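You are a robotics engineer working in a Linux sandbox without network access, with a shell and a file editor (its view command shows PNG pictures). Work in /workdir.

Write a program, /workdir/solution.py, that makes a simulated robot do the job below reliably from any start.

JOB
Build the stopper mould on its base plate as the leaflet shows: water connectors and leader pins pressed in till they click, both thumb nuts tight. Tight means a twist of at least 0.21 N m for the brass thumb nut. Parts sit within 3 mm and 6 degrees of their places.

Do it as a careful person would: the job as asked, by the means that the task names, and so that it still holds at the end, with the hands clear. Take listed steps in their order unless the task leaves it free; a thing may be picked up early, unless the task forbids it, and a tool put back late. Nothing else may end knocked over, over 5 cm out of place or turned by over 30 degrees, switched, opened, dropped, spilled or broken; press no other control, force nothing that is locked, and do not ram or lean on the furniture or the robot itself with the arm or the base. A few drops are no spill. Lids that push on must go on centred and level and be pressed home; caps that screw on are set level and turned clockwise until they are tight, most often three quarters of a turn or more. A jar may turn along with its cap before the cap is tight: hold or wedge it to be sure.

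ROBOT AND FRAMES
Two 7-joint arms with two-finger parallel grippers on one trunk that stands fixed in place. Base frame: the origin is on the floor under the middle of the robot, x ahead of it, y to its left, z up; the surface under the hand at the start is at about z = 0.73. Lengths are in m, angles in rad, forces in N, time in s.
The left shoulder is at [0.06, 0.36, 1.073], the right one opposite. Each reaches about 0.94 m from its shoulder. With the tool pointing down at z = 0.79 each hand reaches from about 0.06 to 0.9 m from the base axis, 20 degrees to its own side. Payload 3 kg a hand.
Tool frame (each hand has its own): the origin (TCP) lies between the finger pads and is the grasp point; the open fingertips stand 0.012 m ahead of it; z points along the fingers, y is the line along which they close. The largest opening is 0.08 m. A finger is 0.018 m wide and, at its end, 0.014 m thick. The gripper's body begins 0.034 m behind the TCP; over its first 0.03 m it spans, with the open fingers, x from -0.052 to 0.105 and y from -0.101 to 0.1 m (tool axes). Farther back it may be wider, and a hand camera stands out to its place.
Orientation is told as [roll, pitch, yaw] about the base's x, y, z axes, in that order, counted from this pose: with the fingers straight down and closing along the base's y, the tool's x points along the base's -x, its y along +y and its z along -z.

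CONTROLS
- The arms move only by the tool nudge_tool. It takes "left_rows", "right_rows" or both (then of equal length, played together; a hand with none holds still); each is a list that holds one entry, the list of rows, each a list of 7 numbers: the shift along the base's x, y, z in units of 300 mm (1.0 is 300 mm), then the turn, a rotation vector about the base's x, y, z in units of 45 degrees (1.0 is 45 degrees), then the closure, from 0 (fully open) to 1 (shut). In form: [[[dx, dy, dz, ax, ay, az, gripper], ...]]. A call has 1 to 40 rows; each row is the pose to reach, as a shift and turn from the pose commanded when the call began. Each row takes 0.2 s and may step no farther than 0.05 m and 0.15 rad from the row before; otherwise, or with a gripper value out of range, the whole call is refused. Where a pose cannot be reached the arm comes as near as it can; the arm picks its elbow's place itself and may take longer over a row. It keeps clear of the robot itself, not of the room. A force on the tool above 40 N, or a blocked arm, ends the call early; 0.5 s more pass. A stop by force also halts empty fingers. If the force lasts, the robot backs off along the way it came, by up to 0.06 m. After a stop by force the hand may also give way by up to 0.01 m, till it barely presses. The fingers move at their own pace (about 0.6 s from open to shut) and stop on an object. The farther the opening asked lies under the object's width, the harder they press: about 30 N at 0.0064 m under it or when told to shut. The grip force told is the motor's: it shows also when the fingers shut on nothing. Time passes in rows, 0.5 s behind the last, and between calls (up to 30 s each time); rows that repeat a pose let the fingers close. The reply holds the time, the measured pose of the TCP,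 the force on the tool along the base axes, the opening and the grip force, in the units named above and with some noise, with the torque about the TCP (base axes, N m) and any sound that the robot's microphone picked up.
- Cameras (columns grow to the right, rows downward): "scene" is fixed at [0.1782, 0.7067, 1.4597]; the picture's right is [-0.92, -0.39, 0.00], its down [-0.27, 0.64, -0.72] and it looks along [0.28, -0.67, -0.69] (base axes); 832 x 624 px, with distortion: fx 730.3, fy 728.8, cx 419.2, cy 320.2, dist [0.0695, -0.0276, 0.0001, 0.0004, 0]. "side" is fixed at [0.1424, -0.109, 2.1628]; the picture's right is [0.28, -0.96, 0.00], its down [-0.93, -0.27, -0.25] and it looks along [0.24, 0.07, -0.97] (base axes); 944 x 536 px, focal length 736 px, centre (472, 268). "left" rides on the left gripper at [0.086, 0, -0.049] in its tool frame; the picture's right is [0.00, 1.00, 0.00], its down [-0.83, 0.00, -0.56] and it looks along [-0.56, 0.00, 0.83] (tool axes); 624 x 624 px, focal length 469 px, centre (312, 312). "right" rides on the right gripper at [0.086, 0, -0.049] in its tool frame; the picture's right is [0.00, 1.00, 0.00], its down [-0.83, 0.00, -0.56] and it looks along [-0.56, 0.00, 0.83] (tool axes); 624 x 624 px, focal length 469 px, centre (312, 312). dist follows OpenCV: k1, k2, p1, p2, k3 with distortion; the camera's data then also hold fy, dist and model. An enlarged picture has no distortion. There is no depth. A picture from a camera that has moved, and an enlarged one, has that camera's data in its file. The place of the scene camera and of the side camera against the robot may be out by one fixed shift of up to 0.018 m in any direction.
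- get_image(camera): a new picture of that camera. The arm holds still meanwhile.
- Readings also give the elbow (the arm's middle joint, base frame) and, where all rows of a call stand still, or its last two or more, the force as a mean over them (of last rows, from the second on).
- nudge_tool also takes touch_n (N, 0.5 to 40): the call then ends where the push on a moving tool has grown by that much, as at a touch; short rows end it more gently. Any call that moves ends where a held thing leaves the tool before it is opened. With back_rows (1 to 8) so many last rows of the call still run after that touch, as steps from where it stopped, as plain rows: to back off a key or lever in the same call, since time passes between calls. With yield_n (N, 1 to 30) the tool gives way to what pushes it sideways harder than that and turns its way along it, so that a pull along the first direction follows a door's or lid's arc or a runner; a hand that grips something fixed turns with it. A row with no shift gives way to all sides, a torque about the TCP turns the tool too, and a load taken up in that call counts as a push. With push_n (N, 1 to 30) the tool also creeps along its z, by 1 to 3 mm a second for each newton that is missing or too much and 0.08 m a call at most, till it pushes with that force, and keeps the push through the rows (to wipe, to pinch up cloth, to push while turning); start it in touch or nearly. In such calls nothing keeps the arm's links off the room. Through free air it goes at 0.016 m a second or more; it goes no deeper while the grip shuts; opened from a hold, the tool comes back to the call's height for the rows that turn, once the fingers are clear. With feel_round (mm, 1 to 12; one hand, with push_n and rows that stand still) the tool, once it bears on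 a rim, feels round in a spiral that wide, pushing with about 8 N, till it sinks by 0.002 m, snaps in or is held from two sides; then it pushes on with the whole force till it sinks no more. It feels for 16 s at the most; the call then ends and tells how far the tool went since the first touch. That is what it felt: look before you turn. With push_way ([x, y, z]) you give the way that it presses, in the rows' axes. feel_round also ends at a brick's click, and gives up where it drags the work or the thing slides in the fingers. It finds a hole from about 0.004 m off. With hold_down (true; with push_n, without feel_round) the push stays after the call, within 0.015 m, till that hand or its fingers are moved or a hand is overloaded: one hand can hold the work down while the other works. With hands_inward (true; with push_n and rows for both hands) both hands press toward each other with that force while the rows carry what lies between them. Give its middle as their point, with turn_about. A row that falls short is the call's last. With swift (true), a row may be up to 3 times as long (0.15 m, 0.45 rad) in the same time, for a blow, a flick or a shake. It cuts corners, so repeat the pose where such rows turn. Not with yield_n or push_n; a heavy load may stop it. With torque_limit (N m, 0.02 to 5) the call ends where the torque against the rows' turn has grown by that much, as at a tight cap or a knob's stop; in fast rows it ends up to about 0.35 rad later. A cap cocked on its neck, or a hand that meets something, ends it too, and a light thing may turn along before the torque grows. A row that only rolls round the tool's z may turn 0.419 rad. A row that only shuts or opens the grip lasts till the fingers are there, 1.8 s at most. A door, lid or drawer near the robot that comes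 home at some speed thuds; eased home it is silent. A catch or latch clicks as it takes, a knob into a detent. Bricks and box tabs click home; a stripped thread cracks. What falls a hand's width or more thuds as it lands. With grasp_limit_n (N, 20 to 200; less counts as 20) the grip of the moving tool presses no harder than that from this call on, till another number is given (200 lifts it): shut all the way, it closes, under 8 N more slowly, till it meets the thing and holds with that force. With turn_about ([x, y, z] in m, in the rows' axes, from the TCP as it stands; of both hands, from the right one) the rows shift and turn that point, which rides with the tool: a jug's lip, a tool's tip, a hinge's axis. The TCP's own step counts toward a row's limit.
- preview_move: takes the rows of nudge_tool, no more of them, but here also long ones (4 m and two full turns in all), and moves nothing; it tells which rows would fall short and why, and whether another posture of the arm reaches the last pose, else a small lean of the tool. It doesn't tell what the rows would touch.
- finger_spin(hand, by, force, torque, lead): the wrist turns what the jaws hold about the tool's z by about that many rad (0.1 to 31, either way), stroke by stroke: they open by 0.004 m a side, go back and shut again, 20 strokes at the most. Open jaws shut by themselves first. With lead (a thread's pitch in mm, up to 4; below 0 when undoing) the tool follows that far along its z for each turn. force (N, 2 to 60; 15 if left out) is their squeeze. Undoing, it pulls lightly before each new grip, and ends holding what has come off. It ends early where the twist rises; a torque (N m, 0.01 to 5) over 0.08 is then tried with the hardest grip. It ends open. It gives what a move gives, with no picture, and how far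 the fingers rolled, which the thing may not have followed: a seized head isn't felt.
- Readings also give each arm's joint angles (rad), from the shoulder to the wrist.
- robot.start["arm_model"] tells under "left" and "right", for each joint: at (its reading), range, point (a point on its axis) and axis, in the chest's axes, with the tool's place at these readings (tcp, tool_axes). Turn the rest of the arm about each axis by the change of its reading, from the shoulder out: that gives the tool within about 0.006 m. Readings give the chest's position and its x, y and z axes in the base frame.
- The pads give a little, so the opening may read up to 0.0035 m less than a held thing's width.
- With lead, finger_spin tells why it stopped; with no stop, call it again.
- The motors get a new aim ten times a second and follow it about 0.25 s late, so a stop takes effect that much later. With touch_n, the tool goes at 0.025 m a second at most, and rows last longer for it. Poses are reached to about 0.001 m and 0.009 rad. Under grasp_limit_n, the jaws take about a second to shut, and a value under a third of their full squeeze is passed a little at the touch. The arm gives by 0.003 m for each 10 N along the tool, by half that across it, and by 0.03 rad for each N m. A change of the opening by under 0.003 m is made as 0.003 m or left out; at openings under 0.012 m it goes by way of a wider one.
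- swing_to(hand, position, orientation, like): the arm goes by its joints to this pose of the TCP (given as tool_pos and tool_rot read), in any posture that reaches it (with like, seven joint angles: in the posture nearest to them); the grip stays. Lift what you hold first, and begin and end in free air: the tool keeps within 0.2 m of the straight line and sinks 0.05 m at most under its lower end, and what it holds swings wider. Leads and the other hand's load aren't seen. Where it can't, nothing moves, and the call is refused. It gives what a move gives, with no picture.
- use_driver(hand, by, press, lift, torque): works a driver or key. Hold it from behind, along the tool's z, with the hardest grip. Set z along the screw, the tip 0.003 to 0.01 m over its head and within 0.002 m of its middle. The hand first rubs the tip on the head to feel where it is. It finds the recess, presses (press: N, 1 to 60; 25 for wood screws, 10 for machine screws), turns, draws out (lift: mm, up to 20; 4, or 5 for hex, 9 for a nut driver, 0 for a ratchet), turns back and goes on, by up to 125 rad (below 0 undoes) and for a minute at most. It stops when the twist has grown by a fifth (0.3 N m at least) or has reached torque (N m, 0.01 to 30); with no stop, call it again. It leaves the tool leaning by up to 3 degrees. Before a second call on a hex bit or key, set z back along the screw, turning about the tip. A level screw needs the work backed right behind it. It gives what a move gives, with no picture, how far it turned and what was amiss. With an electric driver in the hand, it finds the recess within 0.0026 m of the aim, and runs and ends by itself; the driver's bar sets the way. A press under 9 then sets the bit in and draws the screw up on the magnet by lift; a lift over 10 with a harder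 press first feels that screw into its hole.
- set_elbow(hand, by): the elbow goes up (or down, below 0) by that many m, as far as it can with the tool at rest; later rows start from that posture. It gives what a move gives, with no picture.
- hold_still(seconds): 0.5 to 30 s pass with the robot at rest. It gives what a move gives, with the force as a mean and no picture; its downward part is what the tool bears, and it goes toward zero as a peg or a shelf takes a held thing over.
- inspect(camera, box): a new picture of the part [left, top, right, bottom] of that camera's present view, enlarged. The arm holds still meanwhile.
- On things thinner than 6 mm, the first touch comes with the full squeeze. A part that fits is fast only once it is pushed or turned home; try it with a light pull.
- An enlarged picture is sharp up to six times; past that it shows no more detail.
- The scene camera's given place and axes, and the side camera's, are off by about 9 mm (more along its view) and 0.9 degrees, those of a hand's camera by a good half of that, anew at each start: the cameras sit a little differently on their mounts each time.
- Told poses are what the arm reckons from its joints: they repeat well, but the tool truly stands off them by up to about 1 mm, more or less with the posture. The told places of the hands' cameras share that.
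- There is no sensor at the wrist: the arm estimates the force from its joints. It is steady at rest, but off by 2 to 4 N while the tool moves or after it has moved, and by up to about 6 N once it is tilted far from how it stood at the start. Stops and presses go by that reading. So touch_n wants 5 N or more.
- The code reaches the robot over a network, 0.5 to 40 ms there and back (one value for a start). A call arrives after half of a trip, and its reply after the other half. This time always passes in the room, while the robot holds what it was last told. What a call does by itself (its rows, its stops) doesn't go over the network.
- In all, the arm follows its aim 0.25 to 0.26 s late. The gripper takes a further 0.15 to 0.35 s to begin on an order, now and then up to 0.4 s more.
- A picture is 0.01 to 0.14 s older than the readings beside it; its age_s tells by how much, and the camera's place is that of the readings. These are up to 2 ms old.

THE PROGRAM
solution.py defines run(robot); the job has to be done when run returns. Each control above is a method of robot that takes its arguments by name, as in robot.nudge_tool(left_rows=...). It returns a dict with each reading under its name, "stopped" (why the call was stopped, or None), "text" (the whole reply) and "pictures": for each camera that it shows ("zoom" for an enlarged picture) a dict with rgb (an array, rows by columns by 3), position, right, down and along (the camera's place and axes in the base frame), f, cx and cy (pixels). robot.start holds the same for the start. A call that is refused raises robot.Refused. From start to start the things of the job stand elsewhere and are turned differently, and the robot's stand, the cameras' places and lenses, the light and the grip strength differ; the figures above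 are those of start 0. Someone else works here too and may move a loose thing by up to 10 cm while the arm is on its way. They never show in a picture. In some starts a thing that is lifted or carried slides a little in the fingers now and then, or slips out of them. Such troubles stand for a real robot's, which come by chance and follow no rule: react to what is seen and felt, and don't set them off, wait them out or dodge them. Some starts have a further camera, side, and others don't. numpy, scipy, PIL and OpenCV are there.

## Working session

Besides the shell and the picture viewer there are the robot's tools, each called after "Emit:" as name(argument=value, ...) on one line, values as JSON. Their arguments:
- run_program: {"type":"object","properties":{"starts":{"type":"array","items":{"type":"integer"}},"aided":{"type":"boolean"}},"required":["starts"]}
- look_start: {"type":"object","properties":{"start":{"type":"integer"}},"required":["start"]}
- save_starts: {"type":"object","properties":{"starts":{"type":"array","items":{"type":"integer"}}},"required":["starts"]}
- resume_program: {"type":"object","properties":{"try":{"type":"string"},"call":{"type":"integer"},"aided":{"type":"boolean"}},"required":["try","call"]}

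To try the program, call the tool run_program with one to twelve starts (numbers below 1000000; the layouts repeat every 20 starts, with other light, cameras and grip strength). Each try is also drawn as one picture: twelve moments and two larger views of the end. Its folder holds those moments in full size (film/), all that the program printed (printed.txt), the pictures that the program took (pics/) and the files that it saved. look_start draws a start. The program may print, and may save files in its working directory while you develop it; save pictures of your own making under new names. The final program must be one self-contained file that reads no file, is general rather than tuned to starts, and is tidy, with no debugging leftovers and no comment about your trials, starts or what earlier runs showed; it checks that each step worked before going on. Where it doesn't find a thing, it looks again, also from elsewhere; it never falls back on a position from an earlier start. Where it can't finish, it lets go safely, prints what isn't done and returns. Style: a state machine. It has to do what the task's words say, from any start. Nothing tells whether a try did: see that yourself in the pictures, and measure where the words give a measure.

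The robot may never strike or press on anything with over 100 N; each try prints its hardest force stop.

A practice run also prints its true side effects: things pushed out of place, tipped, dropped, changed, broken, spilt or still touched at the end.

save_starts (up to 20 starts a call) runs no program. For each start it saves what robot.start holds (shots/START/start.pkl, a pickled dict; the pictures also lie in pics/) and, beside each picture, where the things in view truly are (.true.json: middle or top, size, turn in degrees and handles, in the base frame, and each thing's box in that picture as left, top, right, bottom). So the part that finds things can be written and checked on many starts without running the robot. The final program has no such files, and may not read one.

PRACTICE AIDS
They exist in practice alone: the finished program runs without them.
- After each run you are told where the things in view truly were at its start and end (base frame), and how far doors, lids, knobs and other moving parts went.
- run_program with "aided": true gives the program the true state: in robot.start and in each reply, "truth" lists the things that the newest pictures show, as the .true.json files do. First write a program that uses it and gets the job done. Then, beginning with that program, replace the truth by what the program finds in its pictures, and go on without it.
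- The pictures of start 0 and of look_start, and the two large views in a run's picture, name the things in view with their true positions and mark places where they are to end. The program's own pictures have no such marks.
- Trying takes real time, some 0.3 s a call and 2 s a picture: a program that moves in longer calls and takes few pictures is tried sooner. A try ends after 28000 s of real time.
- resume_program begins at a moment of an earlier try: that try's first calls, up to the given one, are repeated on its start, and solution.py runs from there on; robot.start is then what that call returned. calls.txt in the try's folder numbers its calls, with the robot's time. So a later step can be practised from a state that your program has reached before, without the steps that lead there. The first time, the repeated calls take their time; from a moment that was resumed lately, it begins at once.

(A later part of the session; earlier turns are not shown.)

```bash
cd /workdir && ls && wc -l src/*.py && cat p.py && cat src/d_find.py
```

```text
__pycache__
an1.py
bench.py
build.py
cal.npy
cal1.py
cal2.npy
cal2.py
dbg.py
dev.py
dev_0000_check.jpg
devcal.py
dump.py
dump.txt
ex1.py
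ex2.py
ex3.py
ex4.py
ex5.py
exams.py
fixup.py
flow.sh
heldsum.py
heldtest.py
lg.sh
log.txt
mont.py
nutx.py
off.py
p.py
pics
pinlib.py
pinset.pkl
pinset.py
pinset2.py
pstress.py
rect.py
reg.py
runs
shots
slips.py
solution.py
src
src_v1
src_v2
src_v3
src_v4
src_v5
src_v6
src_v7
src_v8
start0
stress.py
stress_pins.py
t.py
t1.py
t2.py
t3.py
tf.sh
tfind.py
tmap.py
tplan.py
tplan2.py
v
verify.sh
vlib.py
xlib.py
    82 src/a_geom.py
   352 src/b_shapes.py
   354 src/c_vision.py
   353 src/d_find.py
   161 src/e_hand.py
   584 src/f_plan.py
   578 src/g_build.py
    84 src/kin.py
   125 src/z_dev.py
  2673 total
import re
def sub(f,a,b,n=1):
    p=f'/workdir/src/{f}.py'; s=open(p).read(); assert s.count(a)==n,(f,a[:60],s.count(a)); open(p,'w').write(s.replace(a,b))


# ---------------------------------------------------------------- finding things

FAINT, PLAUSIBLE, SURE, CLEAR, BEYOND_DOUBT = 0.2, 0.4, 0.6, 0.7, 0.8
STRAY = 0.15


class Overview:
    """Several views of the bench, laid together as if seen from straight above.
    Things are looked for only so far as they may stray from an area, if one is given."""

    STEP = 1.5 * MM

    def __init__(self, views, level, area):
        eyes = np.array([view.eye[:2] for view in views])
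        self.views, self.level, self.low = views, level, eyes.min(axis=0) - [0.15, 0.22]
        self.size = tuple(np.ceil((eyes.max(axis=0) + [0.3, 0.22] - self.low) / self.STEP).astype(int))
        cells = np.dstack(np.meshgrid(*map(np.arange, self.size))) * self.STEP + self.low
        points = np.insert(cells, 2, level, axis=-1)
        self.within = ~self.cover([]) if area is None else cv2.distanceTransform(
            np.uint8(~self.cover([area])), cv2.DIST_L2, 3) < STRAY / self.STEP
        self.sheets = []
        for view in views:
            seen = view.shows(points[::4, ::4].reshape(-1, 3)).reshape(points[::4, ::4].shape[:2])
            seen = cv2.erode(cv2.resize(seen.astype(np.float32), self.size), np.ones((5, 5)))
            left, top, width, height = cv2.boundingRect(np.uint8(seen > 0))
            seen, pixels = seen[top:top + height, left:left + width], view.project(points[top:top + height, left:left + width])
            rgb, heeded = sample(cv2.GaussianBlur(view.rgb, (0, 0), 0.8), pixels), sample(view.heeded, pixels) * seen / 255
            edges = bearings(structure(rgb / view.white, 0.6), 3 * view.faint) * heeded[..., None]
            self.sheets.append((view, np.array([left, top]), np.dstack([edges, seen]).astype(np.float16), rgb))

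    def layer(self, height, colour):
        """Edge directions and one colour's presence at a height above the bench. Steel shows by its glints."""
        total = np.zeros((*self.size[::-1], 4), np.float32)
        for view, corner, edges, rgb in self.sheets:
            edges, ratio = np.float32(edges), 1 - height / (view.eye[2] - self.level)
            warp = np.c_[np.eye(2) * ratio, (view.eye[:2] - self.low) / self.STEP * (1 - ratio) + corner * ratio]
            glints = cv2.dilate(np.hypot(edges[..., 0], edges[..., 1]), np.ones((2, 2)))
            paint = glints if colour == "steel" else colour_match(colour, rgb / view.white, view.level) * edges[..., 2]
            total += cv2.warpAffine(np.dstack([edges, paint]).astype(np.float32), warp, self.size)
        return total[..., [0, 1, 3]] / np.maximum(total[..., 2:3], 1)

    def cover(self, polygons):
        """The cells that these polygons cover."""
        mask = np.zeros(self.size[::-1], np.uint8)
        for polygon in polygons:
            cv2.fillConvexPoly(mask, np.rint((polygon - self.low) / self.STEP).astype(np.int32), 1)
        return mask > 0

    def floors(self, known):
        """The heights at which a thing may rest, each with its free cells: the bench's, then the plates' and racks'."""
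        tops = np.array([thing.top - self.level for thing in known])
        flat = np.array([isinstance(thing.kind.shape, Block) for thing in known])
        found = [(0.0, self.within & ~self.cover(thing.footprint(2 * MM) for thing in known))]
        for height in np.unique(np.round(tops[flat], 3)):
            under, over = (itertools.compress(known, chosen)
                           for chosen in (flat & (np.abs(tops - height) < MM), tops > height + 3 * MM))
            found.append((height, self.cover(thing.footprint(8 * MM) for thing in under)
                          & ~self.cover(thing.footprint() for thing in over)))
        return [(height, free) for height, free in found if free.any()]

    def guesses(self, kind, attitude, floor, free):
        """The poses at which a resting thing's outline and colour suit the free cells, as (merit, pose)."""
        shape = kind.shape
        rest = shift(z=floor) @ shape.attitudes()[attitude]
        above = carry(inverse(rest), Z * 5.0)
        edges = shape.edges(above)
        points, tangents = carry(rest, edges[:, :3]), edges[:, 3:] @ rest[:3, :3].T
        if isinstance(shape, Turned) and attitude != "lying":
            radii = np.hypot(points[:, 0], points[:, 1])
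            plain = np.abs(points[:, 2] - points[radii > 0.9 * radii.max(), 2].max()) < 3 * MM
        else:
            plain = points[:, 2] > carry(rest, Z * shape.half)[2] - MM
        points, tangents = points[plain], tangents[plain]
        weights = rarity(tangents)[:, None] * (1 - tangents[:, 2:] ** 2)
        colour, low, high = kind.paint[0]
        skin = carry(rest, shape.skin(above, low * MM, high * MM))
        around = np.insert(trace(Thing(kind, rest).footprint(5 * MM), 2 * MM), 2, 0, axis=1)
        radius = np.linalg.norm(around, axis=1).max()
        reach = int(radius / self.STEP) + 3
        left, top, width, height = cv2.boundingRect(free.astype(np.uint8))
        layer = cv2.copyMakeBorder(self.layer(np.median(points[:, 2]), colour), *[reach] * 4, cv2.BORDER_CONSTANT)
        layer = layer[top:top + height + 2 * reach, left:left + width + 2 * reach]
        if isinstance(shape, Block):
            yaws = np.linspace(0, np.pi, int(np.pi * radius / (4 * MM)), endpoint=False)
        else:
            layer[..., 2] -= long_patches(layer[..., 2], int(1.3 * reach))
            yaws = np.linspace(0, 2 * np.pi, int(radius / MM), endpoint=False) if attitude == "lying" else [0.0]
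        best, best_yaw = np.full((height, width), -1, np.float32), np.zeros((height, width))
        correlate = correlator(layer)
        for yaw in yaws:
            template = np.zeros((2 * reach + 1, 2 * reach + 1, 3), np.float32)
            doubled = 2 * (np.arctan2(tangents[:, 1], tangents[:, 0]) + yaw)
            directions = np.c_[np.cos(doubled), np.sin(doubled), 0 * doubled] * weights
            for marks, values in ((points, directions), (skin, 0.5 * Z), (around, -0.6 * Z)):
                cells = np.rint(carry(spin(Z, yaw), marks) / self.STEP).astype(int) + reach
                np.add.at(template, (cells[:, 1], cells[:, 0]), values / max(len(marks), 1))
            merit = correlate(cv2.GaussianBlur(template, (0, 0), 0.7))[:height, :width]
            best_yaw[merit > best] = yaw
            best = np.maximum(best, merit)
        best[~free[top:top + height, left:left + width]] = -1
        peaks = np.argwhere((best == cv2.dilate(best, np.ones((9, 9)))) & (best > 0.12))
        return [(best[row, column], shift(*self.low + self.STEP * np.array([left + column, top + row]), self.level)
                 @ spin(Z, best_yaw[row, column]) @ rest) for row, column in sorted(peaks, key=lambda at: -best[*at])[:16]]

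    def leads(self, kind, known, upset):
        """Where a thing of this kind may be. An upset one may rest any way up, and on other things."""
        ways = itertools.product(kind.shape.attitudes() if upset else [kind.rests], self.floors(known)[:None if upset else 1])
        guesses = [guess for attitude, (floor, free) in ways for guess in self.guesses(kind, attitude, floor, free)]
        solids = [(thing.kind.shape, thing.frame) for thing in known]
        found = []
        for merit, frame in sorted(guesses, key=lambda guess: -guess[0])[:40]:
            lead = Thing(kind, frame)
            lead = settle(lead, self.views, others=solids_near(solids, lead.middle) if upset else ())
            found.append(Thing(kind, lead.frame, (lead.score + merit) / 2) if upset else lead)
            if not upset and len({tuple(each.middle.round(2)) for each in found if each.score > CLEAR}) > kind.count + 1:
                break
        return [lead for lead in found if lead.score > FAINT]


def correlator(image):
    """A function that correlates an image with a template, summed over the channels."""
    rows, columns = map(cv2.getOptimalDFTSize, image.shape[:2])

    def spectra(source):
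        return [cv2.dft(cv2.copyMakeBorder(plane, 0, rows - plane.shape[0], 0, columns - plane.shape[1], cv2.BORDER_CONSTANT),
                        nonzeroRows=len(plane)) for plane in cv2.split(source)]

    own = spectra(image)
    return lambda template: cv2.idft(sum(cv2.mulSpectrums(a, b, 0, conjB=True) for a, b in zip(own, spectra(template))),
                                     flags=cv2.DFT_SCALE | cv2.DFT_REAL_OUTPUT)


def solids_near(solids, point):
    """Those of some (shape, pose) that may hide a point from a camera above it."""
    return [(shape, frame) for shape, frame in solids
            if np.linalg.norm(carry(frame, Z * shape.half) - point) < np.linalg.norm(shape.half) + 0.08]


def long_patches(image, reach):
    """The part of an image's brightness that belongs to patches at least twice this long."""
    opened = []
    for angle in np.arange(8) * np.pi / 8:
        end = np.rint(reach * np.array([np.cos(angle), np.sin(angle)])).astype(int)
        kernel = cv2.line(np.zeros((2 * reach + 1,) * 2, np.uint8), reach - end, reach + end, 1)
        opened.append(cv2.morphologyEx(image, cv2.MORPH_OPEN, kernel))
    return np.max(opened, axis=0)


def nearest_views(views, point):
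    return sorted((view for view in views if view.shows(point[None])[0]),
                  key=lambda view: np.linalg.norm(view.eye - point))[:4]


def graded(kind, frame, views, others=()):
    """A thing, scored by how well its edges and its colours show. Each view may be a little off,
    and a glare may hide the colours in some."""
    shares, counts, paints = [], [], []
    for view in views:
        own = fit(kind.shape, frame, [view], freedoms([(X, 0.5 * MM), (Y, 0.5 * MM)]), 1.5 * MM, others)
        share, count = likeness(kind.shape, own, view, others)
        shares, counts = shares + [share], counts + [count]
        paints.append(paint_match(kind, own, view, others) if count else 0)
    if not any(counts):
        return Thing(kind, frame)
    paint = (np.average(paints, weights=counts) + max(paints)) / 2
    return Thing(kind, frame, np.average(shares, weights=counts) * np.clip(0.2 + 2 * paint, 0, 1))


def by_score(thing):
    return thing.score


def settle(thing, views, reach=5 * MM, others=()):
    """Shifts and turns a resting thing to suit the views, and scores it. One that lies is tried both ways round."""
    shape, views = thing.kind.shape, nearest_views(views, thing.middle)
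    ways = freedoms([(X, reach), (Y, reach)], [(Z, 0.15 if thing.has_heading else 0)])
    starts = [thing] + [thing.turned(rotation(Z * np.pi))] * int(thing.lies and not shape.reversible)
    return max((graded(thing.kind, fit(shape, start.frame, views, ways, reach, others, thing.middle), views, others)
                for start in starts), key=by_score)


def settle_around(thing, views, others):
    """The same for a thing that may have moved or rolled a little."""
    found = max((settle(thing, views, reach * MM, others) for reach in (4, 1.5)[:1 + thing.lies]), key=by_score)
    for angle in np.arange(6) * np.pi / 3:
        if found.score < CLEAR:
            start = Thing(thing.kind, shift(6 * MM * np.cos(angle), 6 * MM * np.sin(angle)) @ thing.frame)
            found = max(found, settle(start, views, 4 * MM, others), key=lambda option: option.score + 0.03 * (option is found))
    return max(found, settle(found, views, 2 * MM, others), key=by_score) if found.lies else found


def shows_bore(frame, view):
    """Whether the upper end of a standing connector is the one with the bore."""
    frames = np.array([shift(x, y) @ frame for x, y in itertools.product(np.linspace(-4, 4, 21) * MM, repeat=2)])
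    return any(support(CONNECTOR_BORE, frames[i], [view], 0.4 * MM)[0] > CLEAR
               for i in np.argsort(-promise(CONNECTOR_BORE, frames, [view], 0.2 * MM))[:8])


def faced(thing, views, others):
    """A part whose faces differ mainly by their holes, turned over if the face that shows is the other one."""
    def evidence(frame):
        share, count = support(shape, frame, views, 0.6 * MM, others)
        return (share - 0.3) * count

    shape, wrong = thing.kind.shape, False
    over = thing.frame @ shift(z=shape.height) @ spin(X, np.pi)
    if isinstance(shape, Block) and not shape.reversible:
        wrong = evidence(over) > evidence(thing.frame) + 5
    elif shape is CONNECTOR and not thing.lies and views:
        wrong = thing.stands != any(shows_bore(thing.frame if thing.stands else over, view) for view in views)
    return Thing(thing.kind, over, thing.score) if wrong else thing


def leaning_poses(thing, views, others, level):
    """Poses at which a thing may lean on something, from ever finer samples round the most promising ones."""
    shape = thing.kind.shape
    tilt = min(15 * MM / shape.half.max(), 0.3)
    spread = np.array([9 * MM] * 3 + [tilt, tilt, tilt * isinstance(shape, Block)])
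    samples = np.random.default_rng(0).normal(size=(4000, 6))
    samples[:20] = 0
    frames, corners = thing.frame[None], shape.corners(0)
    for fineness in (1, 0.4, 0.16, 0.07):
        twists, motions = samples * spread * fineness, np.tile(np.eye(4), (len(samples), 1, 1))
        motions[:, :3, :3] = Rotation.from_rotvec(twists[:, 3:]).as_matrix()
        motions[:, :3, 3] = twists[:, :3] + Z * shape.half - motions[:, :3, :3] @ (Z * shape.half)
        frames = frames[np.arange(len(samples)) % len(frames)] @ motions
        sunk = np.maximum(level - MM - frames[:, 2, 3] - (frames[:, 2, :3] @ corners.T).min(axis=1), 0)
        frames = frames[np.argsort(sunk / (10 * MM) - promise(shape, frames, views, (0.3 + 1.5 * fineness) * MM, others))[:20]]
    return frames[::4]


def tumbled(thing):
    """A thing in all the attitudes and headings in which it may rest at its spot."""
    shape = thing.kind.shape
    spot = shift(*thing.middle[:2], thing.bottom)
    starts = [Thing(thing.kind, spot @ rest) for rest in shape.attitudes().values()]
    return [start.turned(rotation(Z * yaw)) for start in starts for yaw in np.arange(8 if start.has_heading else 1) * np.pi / 8]


def unburied(thing, others):
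    """A tumbled thing, marked down as far as its pose would have it inside plates and racks."""
    points = carry(thing.frame, thing.kind.shape.surface())
    buried = sum(Thing(Kind("solid", shape), frame).encloses(points, -1.5 * MM).mean()
                 for shape, frame in others if isinstance(shape, Block) and thing.has_heading)
    return replace(thing, score=thing.score * max(1 - 2 * buried, 0))


def leaning(leads, views, others, level):
    """The thing that close views show near some leads, in whatever pose; or None."""
    kind, shape = leads[0].kind, leads[0].kind.shape
    ways = freedoms([(axis, 2 * MM) for axis in (X, Y, Z)], [(axis, 3 * MM / shape.half.max()) for axis in (X, Y, Z)])
    starts = [lead.turned(rotation(Z * half)) for lead in leads for half in (0, np.pi)[:1 + lead.lies]]
    frames = [frame for start in starts for frame in leaning_poses(start, views, others, level)]
    frames += [fit(shape, frame, views, ways, 3 * MM, others, Thing(kind, frame).middle) for frame in frames]
    options = []
    for frame in frames:
        shares, counts = np.transpose([likeness(shape, frame, view, others) for view in views])
        options.append(unburied(Thing(kind, frame, shares @ counts / (counts.sum() + 1)), others))
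    best = max((option for option in options if option.bottom > level - 2 * MM), key=by_score, default=None)
    return best and unburied(graded(kind, best.frame, views, others), others)


def locate(leads, views, others, level):
    """The thing that close views show at some leads. It may also lean on something that stands at this level."""
    def best_of(things):
        return max((unburied(thing, others) for thing in things), key=by_score)

    found = best_of(settle_around(lead, views, others) for lead in leads)
    if FAINT < found.score < BEYOND_DOUBT and found.kind.shape.half.max() < 0.03:
        other = best_of(settle(start, views, 4 * MM, others) for start in tumbled(found))
        if other.score > found.score + 0.03:
            found = best_of([settle_around(other, views, others)])
    elusive = found.lies and isinstance(found.kind.shape, Polished)
    if len(views) > 1 and (found.score < CLEAR or elusive) and (free := leaning(leads, views, others, level)):
        if elusive and PLAUSIBLE < free.score < CLEAR:
            free = max(free, leaning([free], views, others, level) or free, key=by_score)
        flat = free.straightened()
        flat = Thing(flat.kind, shift(z=level - flat.bottom) @ flat.frame)
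        found = max(found, best_of([settle(flat, views, 1.5 * MM, others)]), key=by_score)
        if free.score > found.score + (0.03 if elusive else 0.1):
            found = free
    return faced(found, views, others)


def find_in_fingers(shape, frame, tool, views, others):
    """The pose of a held part, or None. It may well have slid out along the fingers; other moves need more proof."""
    x, y, z = tool[:3, :3].T
    ways = freedoms([(x, MM), (y, MM), (z, MM)], [(x, 0.01), (y, 0.015), (z, 0.01)])
    marks = [shape, PIN_TIP] if shape is EJECTOR_PIN.shape else [shape]

    def merit(option, tolerance=0.4 * MM):
        (sideways, _, outward), angle = (inverse(tool) @ option @ inverse(frame) @ tool)[:3, 3], gap(option, frame)[1]
        return (np.mean([support(mark, option, views, tolerance, others)[0] for mark in marks])
                - 10 * abs(sideways) - max(2 * outward, -10 * outward) - 0.15 * angle - 0.5 * min(angle, 0.15))

    def likeliest(moves, count):
        starts = [tool @ shift(dx, 0, dz) @ spin(Y, swing) @ inverse(tool) @ frame for dx, dz, swing in moves]
        return sorted(starts, key=lambda option: -merit(option, 1.2 * MM))[:count]

    def fitted(start):
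        return fit(shape, start, views, ways, 3 * MM, others, tool[:3, 3])

    near = fitted(frame)
    widest = 32 if merit(near) > PLAUSIBLE else 64
    slid = likeliest(itertools.product([0], np.arange(-3, 17) * MM, [0]), 5)
    swung = likeliest(itertools.product(np.arange(-9, 10, 3) * MM, np.arange(-6, 13, 3) * MM,
                                        np.arange(-widest, widest + 1, 4) * DEG), 14)
    far = max([*map(fitted, slid + swung), *slid], key=merit)
    dev_view("held", views[0], [(shape, near)], f"near {merit(near):.2f} far {merit(far):.2f} {np.array(gap(far, frame)) / (MM, DEG)} shift {(near[:3, 3] - frame[:3, 3]) @ tool[:3, :3] * 1e3} turn {gap(near, frame)[1] / DEG:.1f}", others)  # DEV
    if merit(far) > max(merit(near) + 0.04, 0.75 * PLAUSIBLE):
        return far
    return near if merit(near) > FAINT else None


def relief(view, partner, level, solids):
    """Points on whatever else stands about, from two pictures taken a little apart."""
    def detail(source):
        grey = cv2.pyrDown(source.image.mean(axis=2))
        return grey - cv2.GaussianBlur(grey, (0, 0), 3)

    def lens(source):
        return np.array([[source.focal, 0, source.centre[0]], [0, source.focal, source.centre[1]], [0, 0, 2]]) / 2

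    def window(image):
        return cv2.blur(image, (7, 7))

    first, second = detail(view), detail(partner)
    between = inverse(partner.camera) @ view.camera
    step = 2 / (view.focal * np.linalg.norm(between[:3, 3]))
    nearness = np.arange(0.7, 7.5, step)
    energy = window(first * first)
    agreement = np.zeros((len(nearness), *first.shape), np.float32)
    for layer, value in zip(agreement, nearness):
        warp = lens(partner) @ (between[:3, :3] + value * np.outer(between[:3, 3], Z)) @ np.linalg.inv(lens(view))
        warped = cv2.warpPerspective(second, warp, first.shape[::-1], flags=cv2.WARP_INVERSE_MAP | cv2.INTER_LINEAR)
        layer[:] = 2 * window(first * warped) / (energy + window(warped * warped) + 2)
    best = np.array([row.argmax(axis=0) + 1 for row in agreement[1:-1].swapaxes(0, 1)])
    before, at, after = np.take_along_axis(agreement, best + np.array([-1, 0, 1])[:, None, None], 0)
    np.put_along_axis(agreement, np.clip(best + np.arange(-2, 3)[:, None, None], 0, len(nearness) - 1), -1, 0)
    rival = agreement.max(axis=0)
    fine = np.clip(0.5 * (before - after) / np.minimum(before - 2 * at + after, -1e-6), -0.5, 0.5)
    pixels = 2 * np.dstack(np.meshgrid(*map(np.arange, first.shape[::-1])))
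    rays = np.insert((pixels - view.centre) / view.focal, 2, 1, axis=-1)
    points = carry(view.camera, rays / (nearness[best] + fine * step)[..., None])
    smooth = np.abs(best - cv2.medianBlur(best.astype(np.uint8), 9)) <= 1
    sure = ((at > 0.75) & (at > rival + 0.12) & smooth & (points[..., 2] > level + 14 * MM)).astype(np.uint8)
    for known, margin in ((view.screens, MM), (solids, 12 * MM)):
        for shape, frame in known:
            cv2.fillConvexPoly(sure, np.rint(view.outline(shape, frame, margin) / 2).astype(np.int32), 0)
    _, patches, facts, _ = cv2.connectedComponentsWithStats(cv2.morphologyEx(sure, cv2.MORPH_OPEN, np.ones((3, 3))))
    return points[(patches > 0) & (facts[patches, cv2.CC_STAT_AREA] > 300)]
```

```bash
cd /workdir && cat src/g_build.py
```

```text
# ---------------------------------------------------------------- the job

LOOKOUTS = ((0.36, 0.08), (0.36, -0.15), (0.36, 0.3), (0.55, 0.08), (0.55, -0.15), (0.25, 0.08))
CALIBRATION_VIEWS = (((-0.03, 0.06), 0, (25, 15)), ((0.03, -0.06), 0, (-10, 5, 20)), ((0, 0.02), 70, (10, 0)),
                     ((0, -0.03), -90, (-5, 5)), ((0, 0.03), -90, (30, 20)), ((0.02, 0), -165, (15, 5)))
SURVEY_STATIONS = ((0.06, 0.12, 10), (0.06, 0.38, 10), (-0.14, 0.38, 20), (-0.14, 0.12, 20))
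CLOSE_VIEWS = (((50, 25, 0), (15, 0)), ((-50, -25, 110, -110), (15, 0)), ((0, 20, -20), (-10, 40)))
LOOK_GAP = 0.07
HOVER_GAP = 0.014
ASIDE_AIMS = np.array([(0, 0), (1.3, 0), (-1.3, 0), (0, 1.3), (0, -1.3), (2.6, 0), (-2.6, 0)])
FREE_RUN_ENDS = {"lay": 0.0, "press": 7.5 * MM, "screw": 11.5 * MM}
PRESS_STEP = 2.5 * MM
PRESS_FORCE = 30
SEATED = 2.8 * MM
NUT_GRIP = 6.5 * MM
PITCH = 1.5 * MM
TWIST, LEAST_TWIST = 0.3, 0.24
RUNNING_SQUEEZE, TIGHTENING_SQUEEZE = 15, 45
ATTEMPTS = 10
WEARY = 5


class Builder:
    """The state machine. Each state is a method that returns the next one."""

    def __init__(self, robot):
        self.robot = robot
        self.hands = [Hand(robot, side) for side in ("left", "right")]
        self.site = self.planner = None
        self.thing = self.taking = self.placing = None
        self.carrier = self.held = self.rest = None
        self.moving_aside = self.over_place = self.fast = False
        self.last_seen = self.left_to_go = None
        self.attempts = self.choices = self.misses = self.surveys = 0
        self.further_looks, self.candidates = [self.survey], []

    def run(self, state):
        while state is not None:
            try:
                checkpoint(self, state)  # DEV
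                state = state()
            except (Trouble, self.robot.Refused) as trouble:
                print(f"{state.__name__}: {trouble}")
                state = self.recover

    @property
    def step(self):
        return self.site.undone[0]

    # ------------------------------------------------------------ getting about

    def other(self, hand):
        return self.hands[hand is self.hands[0]]

    def park(self, hand):
        if gap(hand.aim, hand.home)[0] > 0.01:
            if self.site is not None:
                self.rise(hand, self.site.cruise(hand.aim, hand.home))
            hand.swing(hand.home)

    def rise(self, hand, height):
        if hand.aim[2, 3] < height - 0.01:
            hand.move(raised(hand.aim, height))

    def travel(self, hand, goal, posture=None, hang=0.0):
        """Goes up, across and comes to rest above a goal."""
        self.park(self.other(hand))
        height = self.site.cruise(hand.aim, goal, hang)
        self.rise(hand, height)
        hand.swing(raised(goal, height), posture)

    def descend(self, hand, goal):
        """Comes down from there: by feel, once a trouble may have left something in the way."""
        hand.move(goal, **{"touch_n": 10} if self.attempts or self.site.missing else {})

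    def glance(self, hand, tools, *zoom):
        """A picture from the first of some poses that the arm reaches with ease, or None."""
        if hand.opening < WIDEST:
            hand.grip(WIDEST)
        for tool in tools:
            posture = hand.arm.solve(tool)
            if posture is not None and hand.arm.strain(posture) < 2.5:
                try:
                    hand.swing(tool, posture)
                    return hand.look(*zoom)
                except Trouble as trouble:
                    print(trouble)
        return None

    def close_views(self, thing):
        """Enlarged pictures of a thing from above whatever stands near: from two sides, or three if it went astray."""
        hand = self.hand_at(thing.middle)
        views = []
        for yaws, leans in CLOSE_VIEWS[:2 if self.site.area is None else 3]:
            tools = [looking_at(thing.middle, distance, yaw * DEG, lean * DEG)
                     for yaw in yaws for lean in leans for distance in (0.3, 0.35, 0.4, 0.45)]
            views.append(self.glance(hand, (tool for tool in tools if tool[2, 3] > self.site.cruise(hand.aim, tool) - 0.01),
                                     thing.middle, thing.kind.shape.half.max() + 0.025))
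        return [view for view in views if view]

    def hand_at(self, point):
        """The hand on a point's side, raised and with the other one out of its way."""
        hand = self.hands[int(point[1] < min(self.site.base[1, 3], 0.1))]
        self.park(self.other(hand))
        self.rise(hand, self.site.level + CRUISE)
        return hand

    def glance_down(self, hand, x, y, height, lean=20):
        return self.glance(hand, [camera_at(np.array([x, y, height]), 0, (lean + more) * DEG)
                                  for more in (0, -10, 10, -20)])

    # ------------------------------------------------------------ states: finding things

    def locate_base(self):
        """Finds the base plate and, from it, how each camera sits on its hand."""
        base = None
        for x, y in LOOKOUTS:
            hand = self.hands[y < 0]
            self.park(self.other(hand))
            view = self.glance_down(hand, x, y, 1.2 - 0.03 * self.attempts)
            base = view and find_ports(view, 0.746)
            if base is not None:
                break
        else:
            raise Trouble("the base plate is not to be seen")
        middle = carry(base, Y * Assembly.SLAB[1][1, 3])
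        views = {}
        for hand in self.hands:
            self.park(self.other(hand))
            found = [self.glance(hand, [looking_at(middle + [x, y * hand.sign, 0], 0.31 + 0.02 * self.attempts,
                                                   yaw * hand.sign * DEG, lean * DEG) for lean in leans])
                     for (x, y), yaw, leans in CALIBRATION_VIEWS]
            views[hand] = [view for view in found if view]
        result = calibrate(views, base)
        if result is None:
            raise Trouble("too few pictures show the base plate clearly")
        self.site = Site(result[0])
        self.last_seen = self.site.slab.middle
        self.planner = Planner(self.site, self.hands)
        for hand, mount in result[1].items():
            hand.mount = mount
        return self.survey

    def survey(self):
        """Looks over the whole bench, and maps the parts and whatever else stands there."""
        site = self.site
        x, y = site.base[:2, 3] + 0.06 * min(self.surveys, 1) * np.array([np.cos(self.surveys), np.sin(2 * self.surveys)])
        pairs = []
        for hand in sorted(self.hands, key=lambda each: gap(each.aim, each.home)[0] < 0.01):
            self.park(self.other(hand))
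            self.rise(hand, site.level + CRUISE)
            for dx, dy, lean in SURVEY_STATIONS:
                pair = [self.glance_down(hand, x + dx + step, y + (dy + step) * hand.sign, site.level + 0.36, lean)
                        for step in (0, 0.04)]
                pairs.append([view for view in pair if view])
                if self.surveys == 0 and pair[1]:
                    site.stations.append(Station(hand, hand.aim, pair[1]))
        site.update(sum(pairs, []), upset=self.surveys > 0)
        if self.surveys == 0:
            for pair in pairs:
                if len(pair) == 2:
                    site.add_clutter(relief(*pair, site.level, site.solids()))
        self.surveys += 1
        return self.examine

    def revisit(self, stations):
        """Takes pictures of the first survey again, to see what has changed."""
        seen = []
        for station in sorted(stations, key=lambda each: (gap(each.hand.aim, each.hand.home)[0] < 0.01, each.hand.side)):
            self.park(self.other(station.hand))
            self.rise(station.hand, self.site.level + CRUISE)
            view = self.glance(station.hand, [station.tool])
            seen += [(view, station.view)] if view else []
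        if seen:
            views, earlier = zip(*seen)
            self.site.update(views, True, earlier)
        return self.examine

    def search(self):
        """Looks again around the place where something was moved or went amiss."""
        self.further_looks, self.candidates = [self.search_wide, self.survey], []
        spot = np.r_[self.last_seen[:2], self.site.level]
        return self.revisit(sorted(self.site.stations, key=lambda each: np.linalg.norm(
            each.view.project(spot) - each.view.centre + [0, 60]))[:3])

    def check_pins(self):
        """Sees whether a mishap has upset an ejector pin. They stand loose till the red plate holds them."""
        site = self.site
        if site.built and site.built[-1].kind is EJECTOR_PIN:
            views = self.close_views(Thing(EJECTOR_PIN, site.base @ site.built[-1].place))
            for step in [step for step in site.built if step.kind is EJECTOR_PIN and views]:
                pin = Thing(EJECTOR_PIN, site.base @ step.place)
                others = [(shape, frame) for shape, frame in site.solids() if gap(frame, pin.frame)[0] > MM]
                print("    pin", step.x, [round(float(settle(pin, [view], 2 * MM, others).score), 2) for view in views])  # DEV
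                if max(settle(pin, [view], 2 * MM, others).score for view in views) < PLAUSIBLE:
                    print("check_pins: an ejector pin no longer stands at its place")
                    site.built.remove(step)
        return self.search

    def search_wide(self):
        return self.revisit(self.site.stations)

    def examine(self):
        """Follows up the leads with close pictures, till all parts are found or only poor leads are left."""
        site, poor = self.site, []
        while leads := site.next_leads():
            if poor.count(leads[0].kind) < 3 + self.attempts / 2:
                others = solids_near(site.solids(), leads[0].middle)
                views = [view.apart_from(others) for view in self.close_views(leads[0])]
                thing = locate(leads, views, others, site.level)
                thing.score *= site.trust(thing) * (1 if len(views) > 1 else 0.8)
                dev_view("exam", views[0], [(thing.kind.shape, thing.frame)], f"{thing.kind.name} lead {leads[0].score:.2f} score {thing.score:.2f} at {thing.middle * 1e3} rise {thing.frame[2, 2]:.2f} moved {(thing.middle - leads[0].middle) * 1e3}") if views else None  # DEV
                if thing.score > CLEAR:
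                    site.admit(thing)
                else:
                    poor.append(thing.kind)
                    self.candidates.append(thing)
                    site.blanks += leads[:1] * int(thing.score < PLAUSIBLE)
        needed = SURE if self.further_looks else max(SURE - 0.04 * (self.attempts + 1), PLAUSIBLE)
        for thing in sorted(self.candidates, key=by_score, reverse=True):
            if thing.score > needed:
                site.admit(thing)
        if site.area is None:
            site.area = cv2.convexHull(np.vstack([thing.footprint() for thing in site.known]))[:, 0]
        dev_survey(self, None)  # DEV
        return self.further_looks.pop(0) if site.missing and self.further_looks else self.choose

    # ------------------------------------------------------------ states: getting hold of a part

    def choose(self):
        """Chooses the part for the next step and how to handle it. Where it is hard to take, it is first moved aside."""
        self.choices += 1
        if not self.site.undone or self.choices > 2 * ATTEMPTS:
            return self.finish
        things = [thing for thing in self.site.things if thing.kind is self.step.kind]
        if not things:
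            raise Trouble(f"no {self.step.kind.name} is to be seen")
        (stances, _), self.thing = min(((self.planner.plan(thing), thing) for thing in things),
                                       key=lambda option: option[0][1])
        move = self.planner.foresight() if self.attempts < ATTEMPTS / 2 else None
        if move is None and (stances is None or self.site.penalty(stances[0].hand, stances[0].tool) > WEARY):
            move = self.planner.clearing(things)
        self.moving_aside = move is not None
        self.thing, stances = move or (self.thing, stances)
        self.last_seen = self.thing.middle
        if stances is None:
            return self.shove
        self.taking, self.placing = stances
        return self.take

    def shove(self):
        """Pushes a part that the fingers cannot get round along the bench, into the open."""
        thing = self.thing
        stance, way = self.planner.shoving(thing) or (None, None)
        if stance is None:
            self.site.doubt(thing)
            raise Trouble(f"there is no way to take the {thing.kind.name}")
        hand, above = stance.hand, shift(z=LOOK_GAP) @ stance.tool
        self.site.setbacks.append((hand, stance.tool))
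        self.travel(hand, above, stance.posture)
        hand.opening = 0.0
        self.descend(hand, above)
        self.site.doubt(thing)
        if not hand.glide(stance.tool, stride=5 * MM, touch_n=8):
            hand.ease()
        hand.glide(shift(*way) @ hand.aim, stride=5 * MM, touch_n=15)
        hand.back_off(LOOK_GAP * Z - SHOVE_GAP * unit(way))
        self.last_seen = thing.middle + way
        return self.search

    def sight(self, hand):
        """Looks at the chosen part from close by, and returns how its pose is to be corrected."""
        thing = self.thing
        view = hand.look(thing.middle, thing.kind.shape.half.max() + 0.015) if thing.lies else hand.look()
        others = solids_near(self.site.solids(thing), thing.middle)
        seen = faced(settle_around(thing, [view], others), [view], others)
        dev_view("take", view, [(thing.kind.shape, seen.frame)], f"score {seen.score:.2f} edges {support(thing.kind.shape, seen.frame, [view], 0.6 * MM, others, True)[0]:.2f} moved {(seen.middle - thing.middle) * 1e3} turn {gap(seen.frame, thing.frame)[1] / DEG:.1f}")  # DEV
        needed = PLAUSIBLE if gap(seen.frame, thing.frame)[0] < 2.5 * MM else SURE
        if likeness(thing.kind.shape, seen.frame, view, others)[0] < needed:
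            self.site.doubt(thing)
            raise Trouble(f"the {thing.kind.name} is not where it was")
        return seen.frame @ inverse(thing.frame)

    def take(self):
        """Looks at the part from close by, grips it and lifts it."""
        thing, stance = self.thing, self.taking
        hand, above = stance.hand, shift(z=LOOK_GAP) @ stance.tool
        off_edge = self.planner.off_edge(thing, stance)
        inward = self.planner.inward(thing, stance, off_edge)
        with self.site.risking(hand, stance.tool):
            self.travel(hand, above, stance.posture)
            hand.opening = stance.hold.opening + 0.02 * (stance.hold.opening < WIDEST - 0.02)
            self.descend(hand, above)
        change = self.sight(hand)
        thing.frame, tool = change @ thing.frame, change @ stance.tool
        if np.greater(gap(tool, stance.tool), (5 * MM, 8 * DEG)).any():
            return self.choose
        hand.opening = stance.hold.opening
        with self.site.risking(hand, tool):
            hand.move(shift(z=LOOK_GAP - 0.01) @ tool)
            self.site.doubt(thing)
            hand.move(tool, stride=5 * MM, touch_n=8)
            hand.grip(0)
            if hand.width < 2 * MM and thing.score < SURE:
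                self.site.phantoms.append(thing)
            self.check_grip(hand, stance.hold)
            self.held, self.rest = inverse(hand.tool) @ change @ stance.frame, change @ stance.frame
            if off_edge.any():
                hand.move(shift(z=off_edge[2]) @ tool)
                hand.move(shift(*off_edge) @ tool, stride=0.02)
            hand.move(shift(z=0.03) @ hand.aim, stride=5 * MM, touch_n=20)
        self.carrier = hand
        for tool in inward:
            hand.move(change @ tool, stride=0.02)
        self.check_grip(hand, stance.hold)
        return self.set_aside if self.moving_aside else self.carry_over if thing.stands else self.hand_over

    def check_grip(self, hand, hold):
        """A part taken askew, to be moved aside, may straighten between the pads."""
        least = 4 * MM if self.moving_aside and self.thing.lies else hold.width - 4.5 * MM
        if not least < hand.width < hold.width + 2 * MM:
            raise Trouble(f"the {hand.side} hand does not hold the {self.thing.kind.name} as it should")

    @property
    def hang(self):
        """How far the held part may reach below the tool."""
        return np.linalg.norm(carry(self.held, self.thing.kind.shape.corners(0)) * [0.3, 0.3, 1], axis=1).max()

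    def find_held(self, views, others=()):
        """Finds how the part sits in the fingers, and returns its pose."""
        tool, shape = self.carrier.tool, self.thing.kind.shape
        found = find_in_fingers(shape, tool @ self.held, tool, views, others)
        if found is None:
            raise Trouble(f"the {self.thing.kind.name} is not to be made out between the fingers")
        self.held = inverse(tool) @ found
        return found

    def release(self, hold):
        """Lets go and draws the fingers up."""
        hand, self.carrier = self.carrier, None
        self.site.leads.clear()
        hand.grip(hand.width + 2 * hold.slack + MM)
        hand.move(shift(z=LOOK_GAP) @ hand.aim, stride=0.01)

    def set_aside(self):
        """Sets the part down on a free spot."""
        hand, thing = self.carrier, Thing(self.thing.kind, self.rest)
        stance = self.placing if self.moving_aside else self.planner.resting(
            thing, Hold(inverse(self.held), hand.width), hand)
        if stance is None:
            raise Trouble(f"there is no room to set the {thing.kind.name} down")
        self.travel(hand, stance.tool, stance.posture, self.hang)
        self.last_seen, self.over_place = stance.frame[:3, 3], False
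        self.descend(hand, shift(z=0.04) @ stance.tool)
        hand.glide(stance.tool, stride=2 * MM, touch_n=6)
        self.check_grip(hand, stance.hold)
        self.release(stance.hold)
        self.site.things.append(Thing(thing.kind, stance.frame, SURE))
        return self.search

    def hand_over(self):
        """Passes a part that did not stand upright to the other hand, which takes it by its top."""
        giver, taker, hold = self.carrier, self.placing.hand, self.placing.hold
        turn = meeting_turn(self.thing.kind, self.taking.hold, hold)
        if turn is None:
            return self.set_aside
        meeting = self.planner.meeting(giver, inverse(self.held), taker, turn @ hold.tool)
        self.travel(giver, meeting @ inverse(self.held), hang=self.hang)
        self.check_grip(giver, self.taking.hold)
        taker.opening = hold.opening + 4 * MM
        taker.swing(meeting @ turn @ hold.tool @ shift(z=-0.15))
        taker.move(taker.aim @ shift(z=0.1))
        frame = self.find_held([taker.look(), giver.look()]) @ turn
        if gap(inverse(self.held), self.taking.hold.tool)[1] > 15 * DEG:
            self.taking.hold = replace(self.taking.hold, tool=inverse(self.held))
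            taker.move(taker.aim @ shift(z=-0.1))
            return self.hand_over
        taker.move(frame @ hold.tool @ shift(z=-0.035))
        taker.move(frame @ hold.tool, stride=4 * MM, touch_n=8)
        taker.grip(0)
        self.check_grip(taker, hold)
        self.carrier, self.held, self.rest = taker, inverse(taker.tool) @ frame, pose()
        giver.grip(self.taking.hold.opening + 4 * MM)
        giver.move(giver.aim @ shift(z=-0.12))
        self.check_grip(taker, hold)
        return self.carry_over

    # ------------------------------------------------------------ states: putting a part in

    def hover(self, tool):
        """The pose above a placing one at which the part is a little over what guides it."""
        mouth = self.site.base[2, 3] + self.step.mouth * MM
        return shift(z=mouth + HOVER_GAP - (tool @ self.held)[2, 3]) @ tool

    def carry_over(self):
        """Brings the part over its place."""
        hand, stance = self.carrier, self.placing
        hover = self.hover(stance.tool)
        self.travel(hand, hover, stance.posture, self.hang + 0.03)
        self.over_place = True
        if not hand.glide(hover, stride=5 * MM, touch_n=8):
            hand.back_off(Z * 0.02)
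        self.check_grip(hand, stance.hold)
        return self.insert

    def insert(self):
        """Lines the part up by sight and lowers it. After a miss it aims a little to one side."""
        site, step, hand, stance = self.site, self.step, self.carrier, self.placing
        view = hand.look()
        tall = [(shape, frame) for shape, frame in site.mould() if shape.height > 0.06]
        found = self.find_held([view], tall)
        if np.greater(gap(inverse(self.held), stance.hold.tool), (4 * MM, 4 * DEG)).any():
            stance = self.planner.placings(step, Hold(inverse(self.held), stance.hold.width), site.cloud()).get(hand)
            if stance is None:
                return self.set_aside
            self.placing = stance
            if gap(stance.tool, hand.aim)[1] > 15 * DEG:
                return self.carry_over
        base = site.base if isinstance(step.kind.shape, Block) else site.base_in(view, step, found)
        aside = spin(Z, heading(hand.aim))[:3, :2] @ ASIDE_AIMS[self.misses % len(ASIDE_AIMS)] * MM
        goal = shift(*aside) @ base @ inverse(site.base) @ stance.frame @ inverse(self.held)
        hand.move(self.hover(goal), touch_n=10)
        hand.glide(shift(z=FREE_RUN_ENDS[step.finish] - MM) @ goal, stride=3 * MM, touch_n=10)
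        self.check_grip(hand, stance.hold)
        self.left_to_go = hand.tool[2, 3] - goal[2, 3]
        print(f"    short {self.left_to_go * 1e3:.1f}")  # DEV
        if self.left_to_go < FREE_RUN_ENDS[step.finish] + 2 * MM:
            return self.press if step.finish == "press" else self.let_go
        self.misses += 1
        hand.move(self.hover(hand.aim), stride=5 * MM)
        if self.misses % len(ASIDE_AIMS) == 0:
            raise Trouble(f"the {step.kind.name} does not go in")
        return self.insert

    def press(self):
        """Presses the part in till it clicks. The arm's give makes the force; its sideways give is made up for."""
        hand = self.carrier
        start, idle = hand.tool[:3, 3], hand.force[2]
        inward = unit((hand.arm.points[0] - start) * [1, 1, 0])
        for _ in range(10):
            stray = (hand.tool[:3, 3] - start) * [1, 1, 0]
            hand.glide(shift(*PRESS_STEP * (0.15 * inward - Z) - stray) @ hand.aim, stride=MM, pause=2)
            self.fast = self.fast or hand.heard("snap", "click")
            print(f"    press {(hand.tool[:3, 3] - start) * 1e3} F={hand.force}")  # DEV
            if hand.reply["stopped"] or hand.force[2] - idle > (10 if self.fast else PRESS_FORCE):
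                break
        hand.ease()
        return self.let_go

    def let_go(self):
        self.release(self.placing.hold)
        return self.check

    def screw(self):
        """Runs the nut down its rod till it has taken the twist twice, with the fingertips just above the leader pins."""
        hand, shape = self.placing.hand, self.step.kind.shape
        home = carry(self.site.base @ self.step.place, Z * (shape.height + FINGERTIP - NUT_GRIP))

        def above(height, like):
            return tool_down(home + Z * height, heading(like @ DOWNWARD))

        if np.linalg.norm((hand.aim[:3, 3] - home)[:2]) > 0.01:
            self.travel(hand, above(0, self.placing.tool), self.placing.posture)
        hand.opening = 2 * shape.half[0] + 3 * FINGER_ROOM
        hand.move(above(0.04, hand.aim))
        stops, twist = 0, max(TWIST - 0.02 * self.attempts, LEAST_TWIST)
        for _ in range(12):
            hand.move(above(self.left_to_go, hand.aim), stride=5 * MM, touch_n=8)
            angle = np.clip(2 * np.pi * self.left_to_go / PITCH + 2, 5, 16)
            squeeze = RUNNING_SQUEEZE if self.left_to_go and not stops else TIGHTENING_SQUEEZE
            rolled = hand.twirl(angle, squeeze, twist, PITCH)
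            self.left_to_go = max(self.left_to_go - PITCH * rolled / (2 * np.pi), 0)
            stops += "twist" in (hand.reply["stopped"] or "")
            self.fast = stops == 2
            if self.fast:
                break
        else:
            raise Trouble("the thumb nut does not come tight")
        hand.move(shift(z=LOOK_GAP) @ hand.aim)
        return self.check

    def tap(self):
        """Presses down the high end of a plate that is cocked on its guides."""
        stance, hand = self.placing, self.placing.hand
        above = shift(z=self.left_to_go + 0.03) @ stance.tool
        self.travel(hand, above, stance.posture)
        hand.opening = 0.0
        self.descend(hand, above)
        hand.glide(shift(z=-8 * MM) @ stance.tool, stride=4 * MM, touch_n=20)
        self.site.setbacks.append((hand, stance.tool))
        hand.back_off(Z * LOOK_GAP)
        return self.check

    def seating(self, highest):
        """The part at its place and its height above it, from another side too if the first look leaves doubt."""
        site, step, hand = self.site, self.step, self.placing.hand
        found, height = site.seating(step, hand.look())
        for yaw in (40, -40):
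            if found.score < SURE or height > highest or not found.stands:
                self.rise(hand, site.level + CRUISE)
                target = carry(site.base @ step.place, Z * step.kind.shape.half)
                view = self.glance(hand, [looking_at(target, 0.26, yaw * DEG, lean * DEG) for lean in (-10, 5)])
                if view is not None:
                    found, height = max((found, height), site.seating(step, view), key=lambda option: option[0].score)
        return found, height

    def check(self):
        """Sees whether the part sits at its place. One that is pressed must have clicked, a nut must have come tight."""
        site, step = self.site, self.step
        clicked, loose = step.finish == "press" and self.fast, step.finish != "lay" and not self.fast
        self.over_place = self.fast = False
        found, height = self.seating(SEATED + loose * FREE_RUN_ENDS[step.finish])
        self.last_seen = found.middle
        if found.score < PLAUSIBLE:
            raise Trouble(f"the {step.kind.name} is not at its place")
        if clicked or found.stands and height < SEATED and not loose:
            site.built.append(step)
            site.setbacks.clear()
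            self.attempts = self.choices = self.misses = 0
            return self.choose
        started = step.finish == "screw" and height < SEATED + FREE_RUN_ENDS["screw"]
        self.attempts += not (started and loose)
        if self.attempts > ATTEMPTS:
            return self.finish
        self.left_to_go = max(height, 0)
        if started:
            self.over_place = True
            return self.screw
        cocked = isinstance(step.kind.shape, Block) and SEATED < height < (step.mouth - step.z - 6) * MM
        if cocked and self.attempts <= ATTEMPTS / 2 and (stance := self.planner.tapping(found, step)):
            self.placing, self.over_place = stance, True
            return self.tap
        print(f"check: the {step.kind.name} " + (f"is not home, at {height / MM:.0f} mm" if found.stands else "is upside down"))
        site.things.append(Thing(step.kind, found.straightened().frame, found.score))
        return self.choose if step.finish == "press" else self.check_pins

    # ------------------------------------------------------------ states: trouble and the end

    def recover(self):
        """Frees the hands after a trouble, and goes on from what they then hold."""
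        self.attempts += 1
        if self.attempts > ATTEMPTS:
            return self.finish
        if self.site is None:
            return self.locate_base
        if self.carrier is not None:
            self.carrier.grip(0)
            if self.carrier.width < 2 * MM:
                self.last_seen, self.carrier = self.carrier.tool[:3, 3], None
        for hand in self.hands:
            if hand is not self.carrier:
                hand.withdraw()
        if self.carrier is None:
            return self.check if self.over_place else self.check_pins
        if self.moving_aside or self.attempts % 2 == 0:
            return self.set_aside
        return self.carry_over if self.carrier is self.placing.hand else self.hand_over

    def finish(self):
        """Puts down what is still held, takes the hands away and tells how far the job got."""
        if self.carrier is not None:
            with contextlib.suppress(Trouble, self.robot.Refused):
                self.set_aside()
        for hand in sorted(self.hands, key=lambda each: each.tool[2, 3]):
            with contextlib.suppress(Trouble, self.robot.Refused):
                if hand is self.carrier:
                    hand.withdraw()
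                self.park(hand)
        undone = self.site.undone if self.site else STEPS
        print("Not done: " + ", ".join(step.kind.name for step in undone) if undone else "The mould is built.")
        return None


def run(robot):
    builder = Builder(robot)
    builder.run(builder.locate_base)
```

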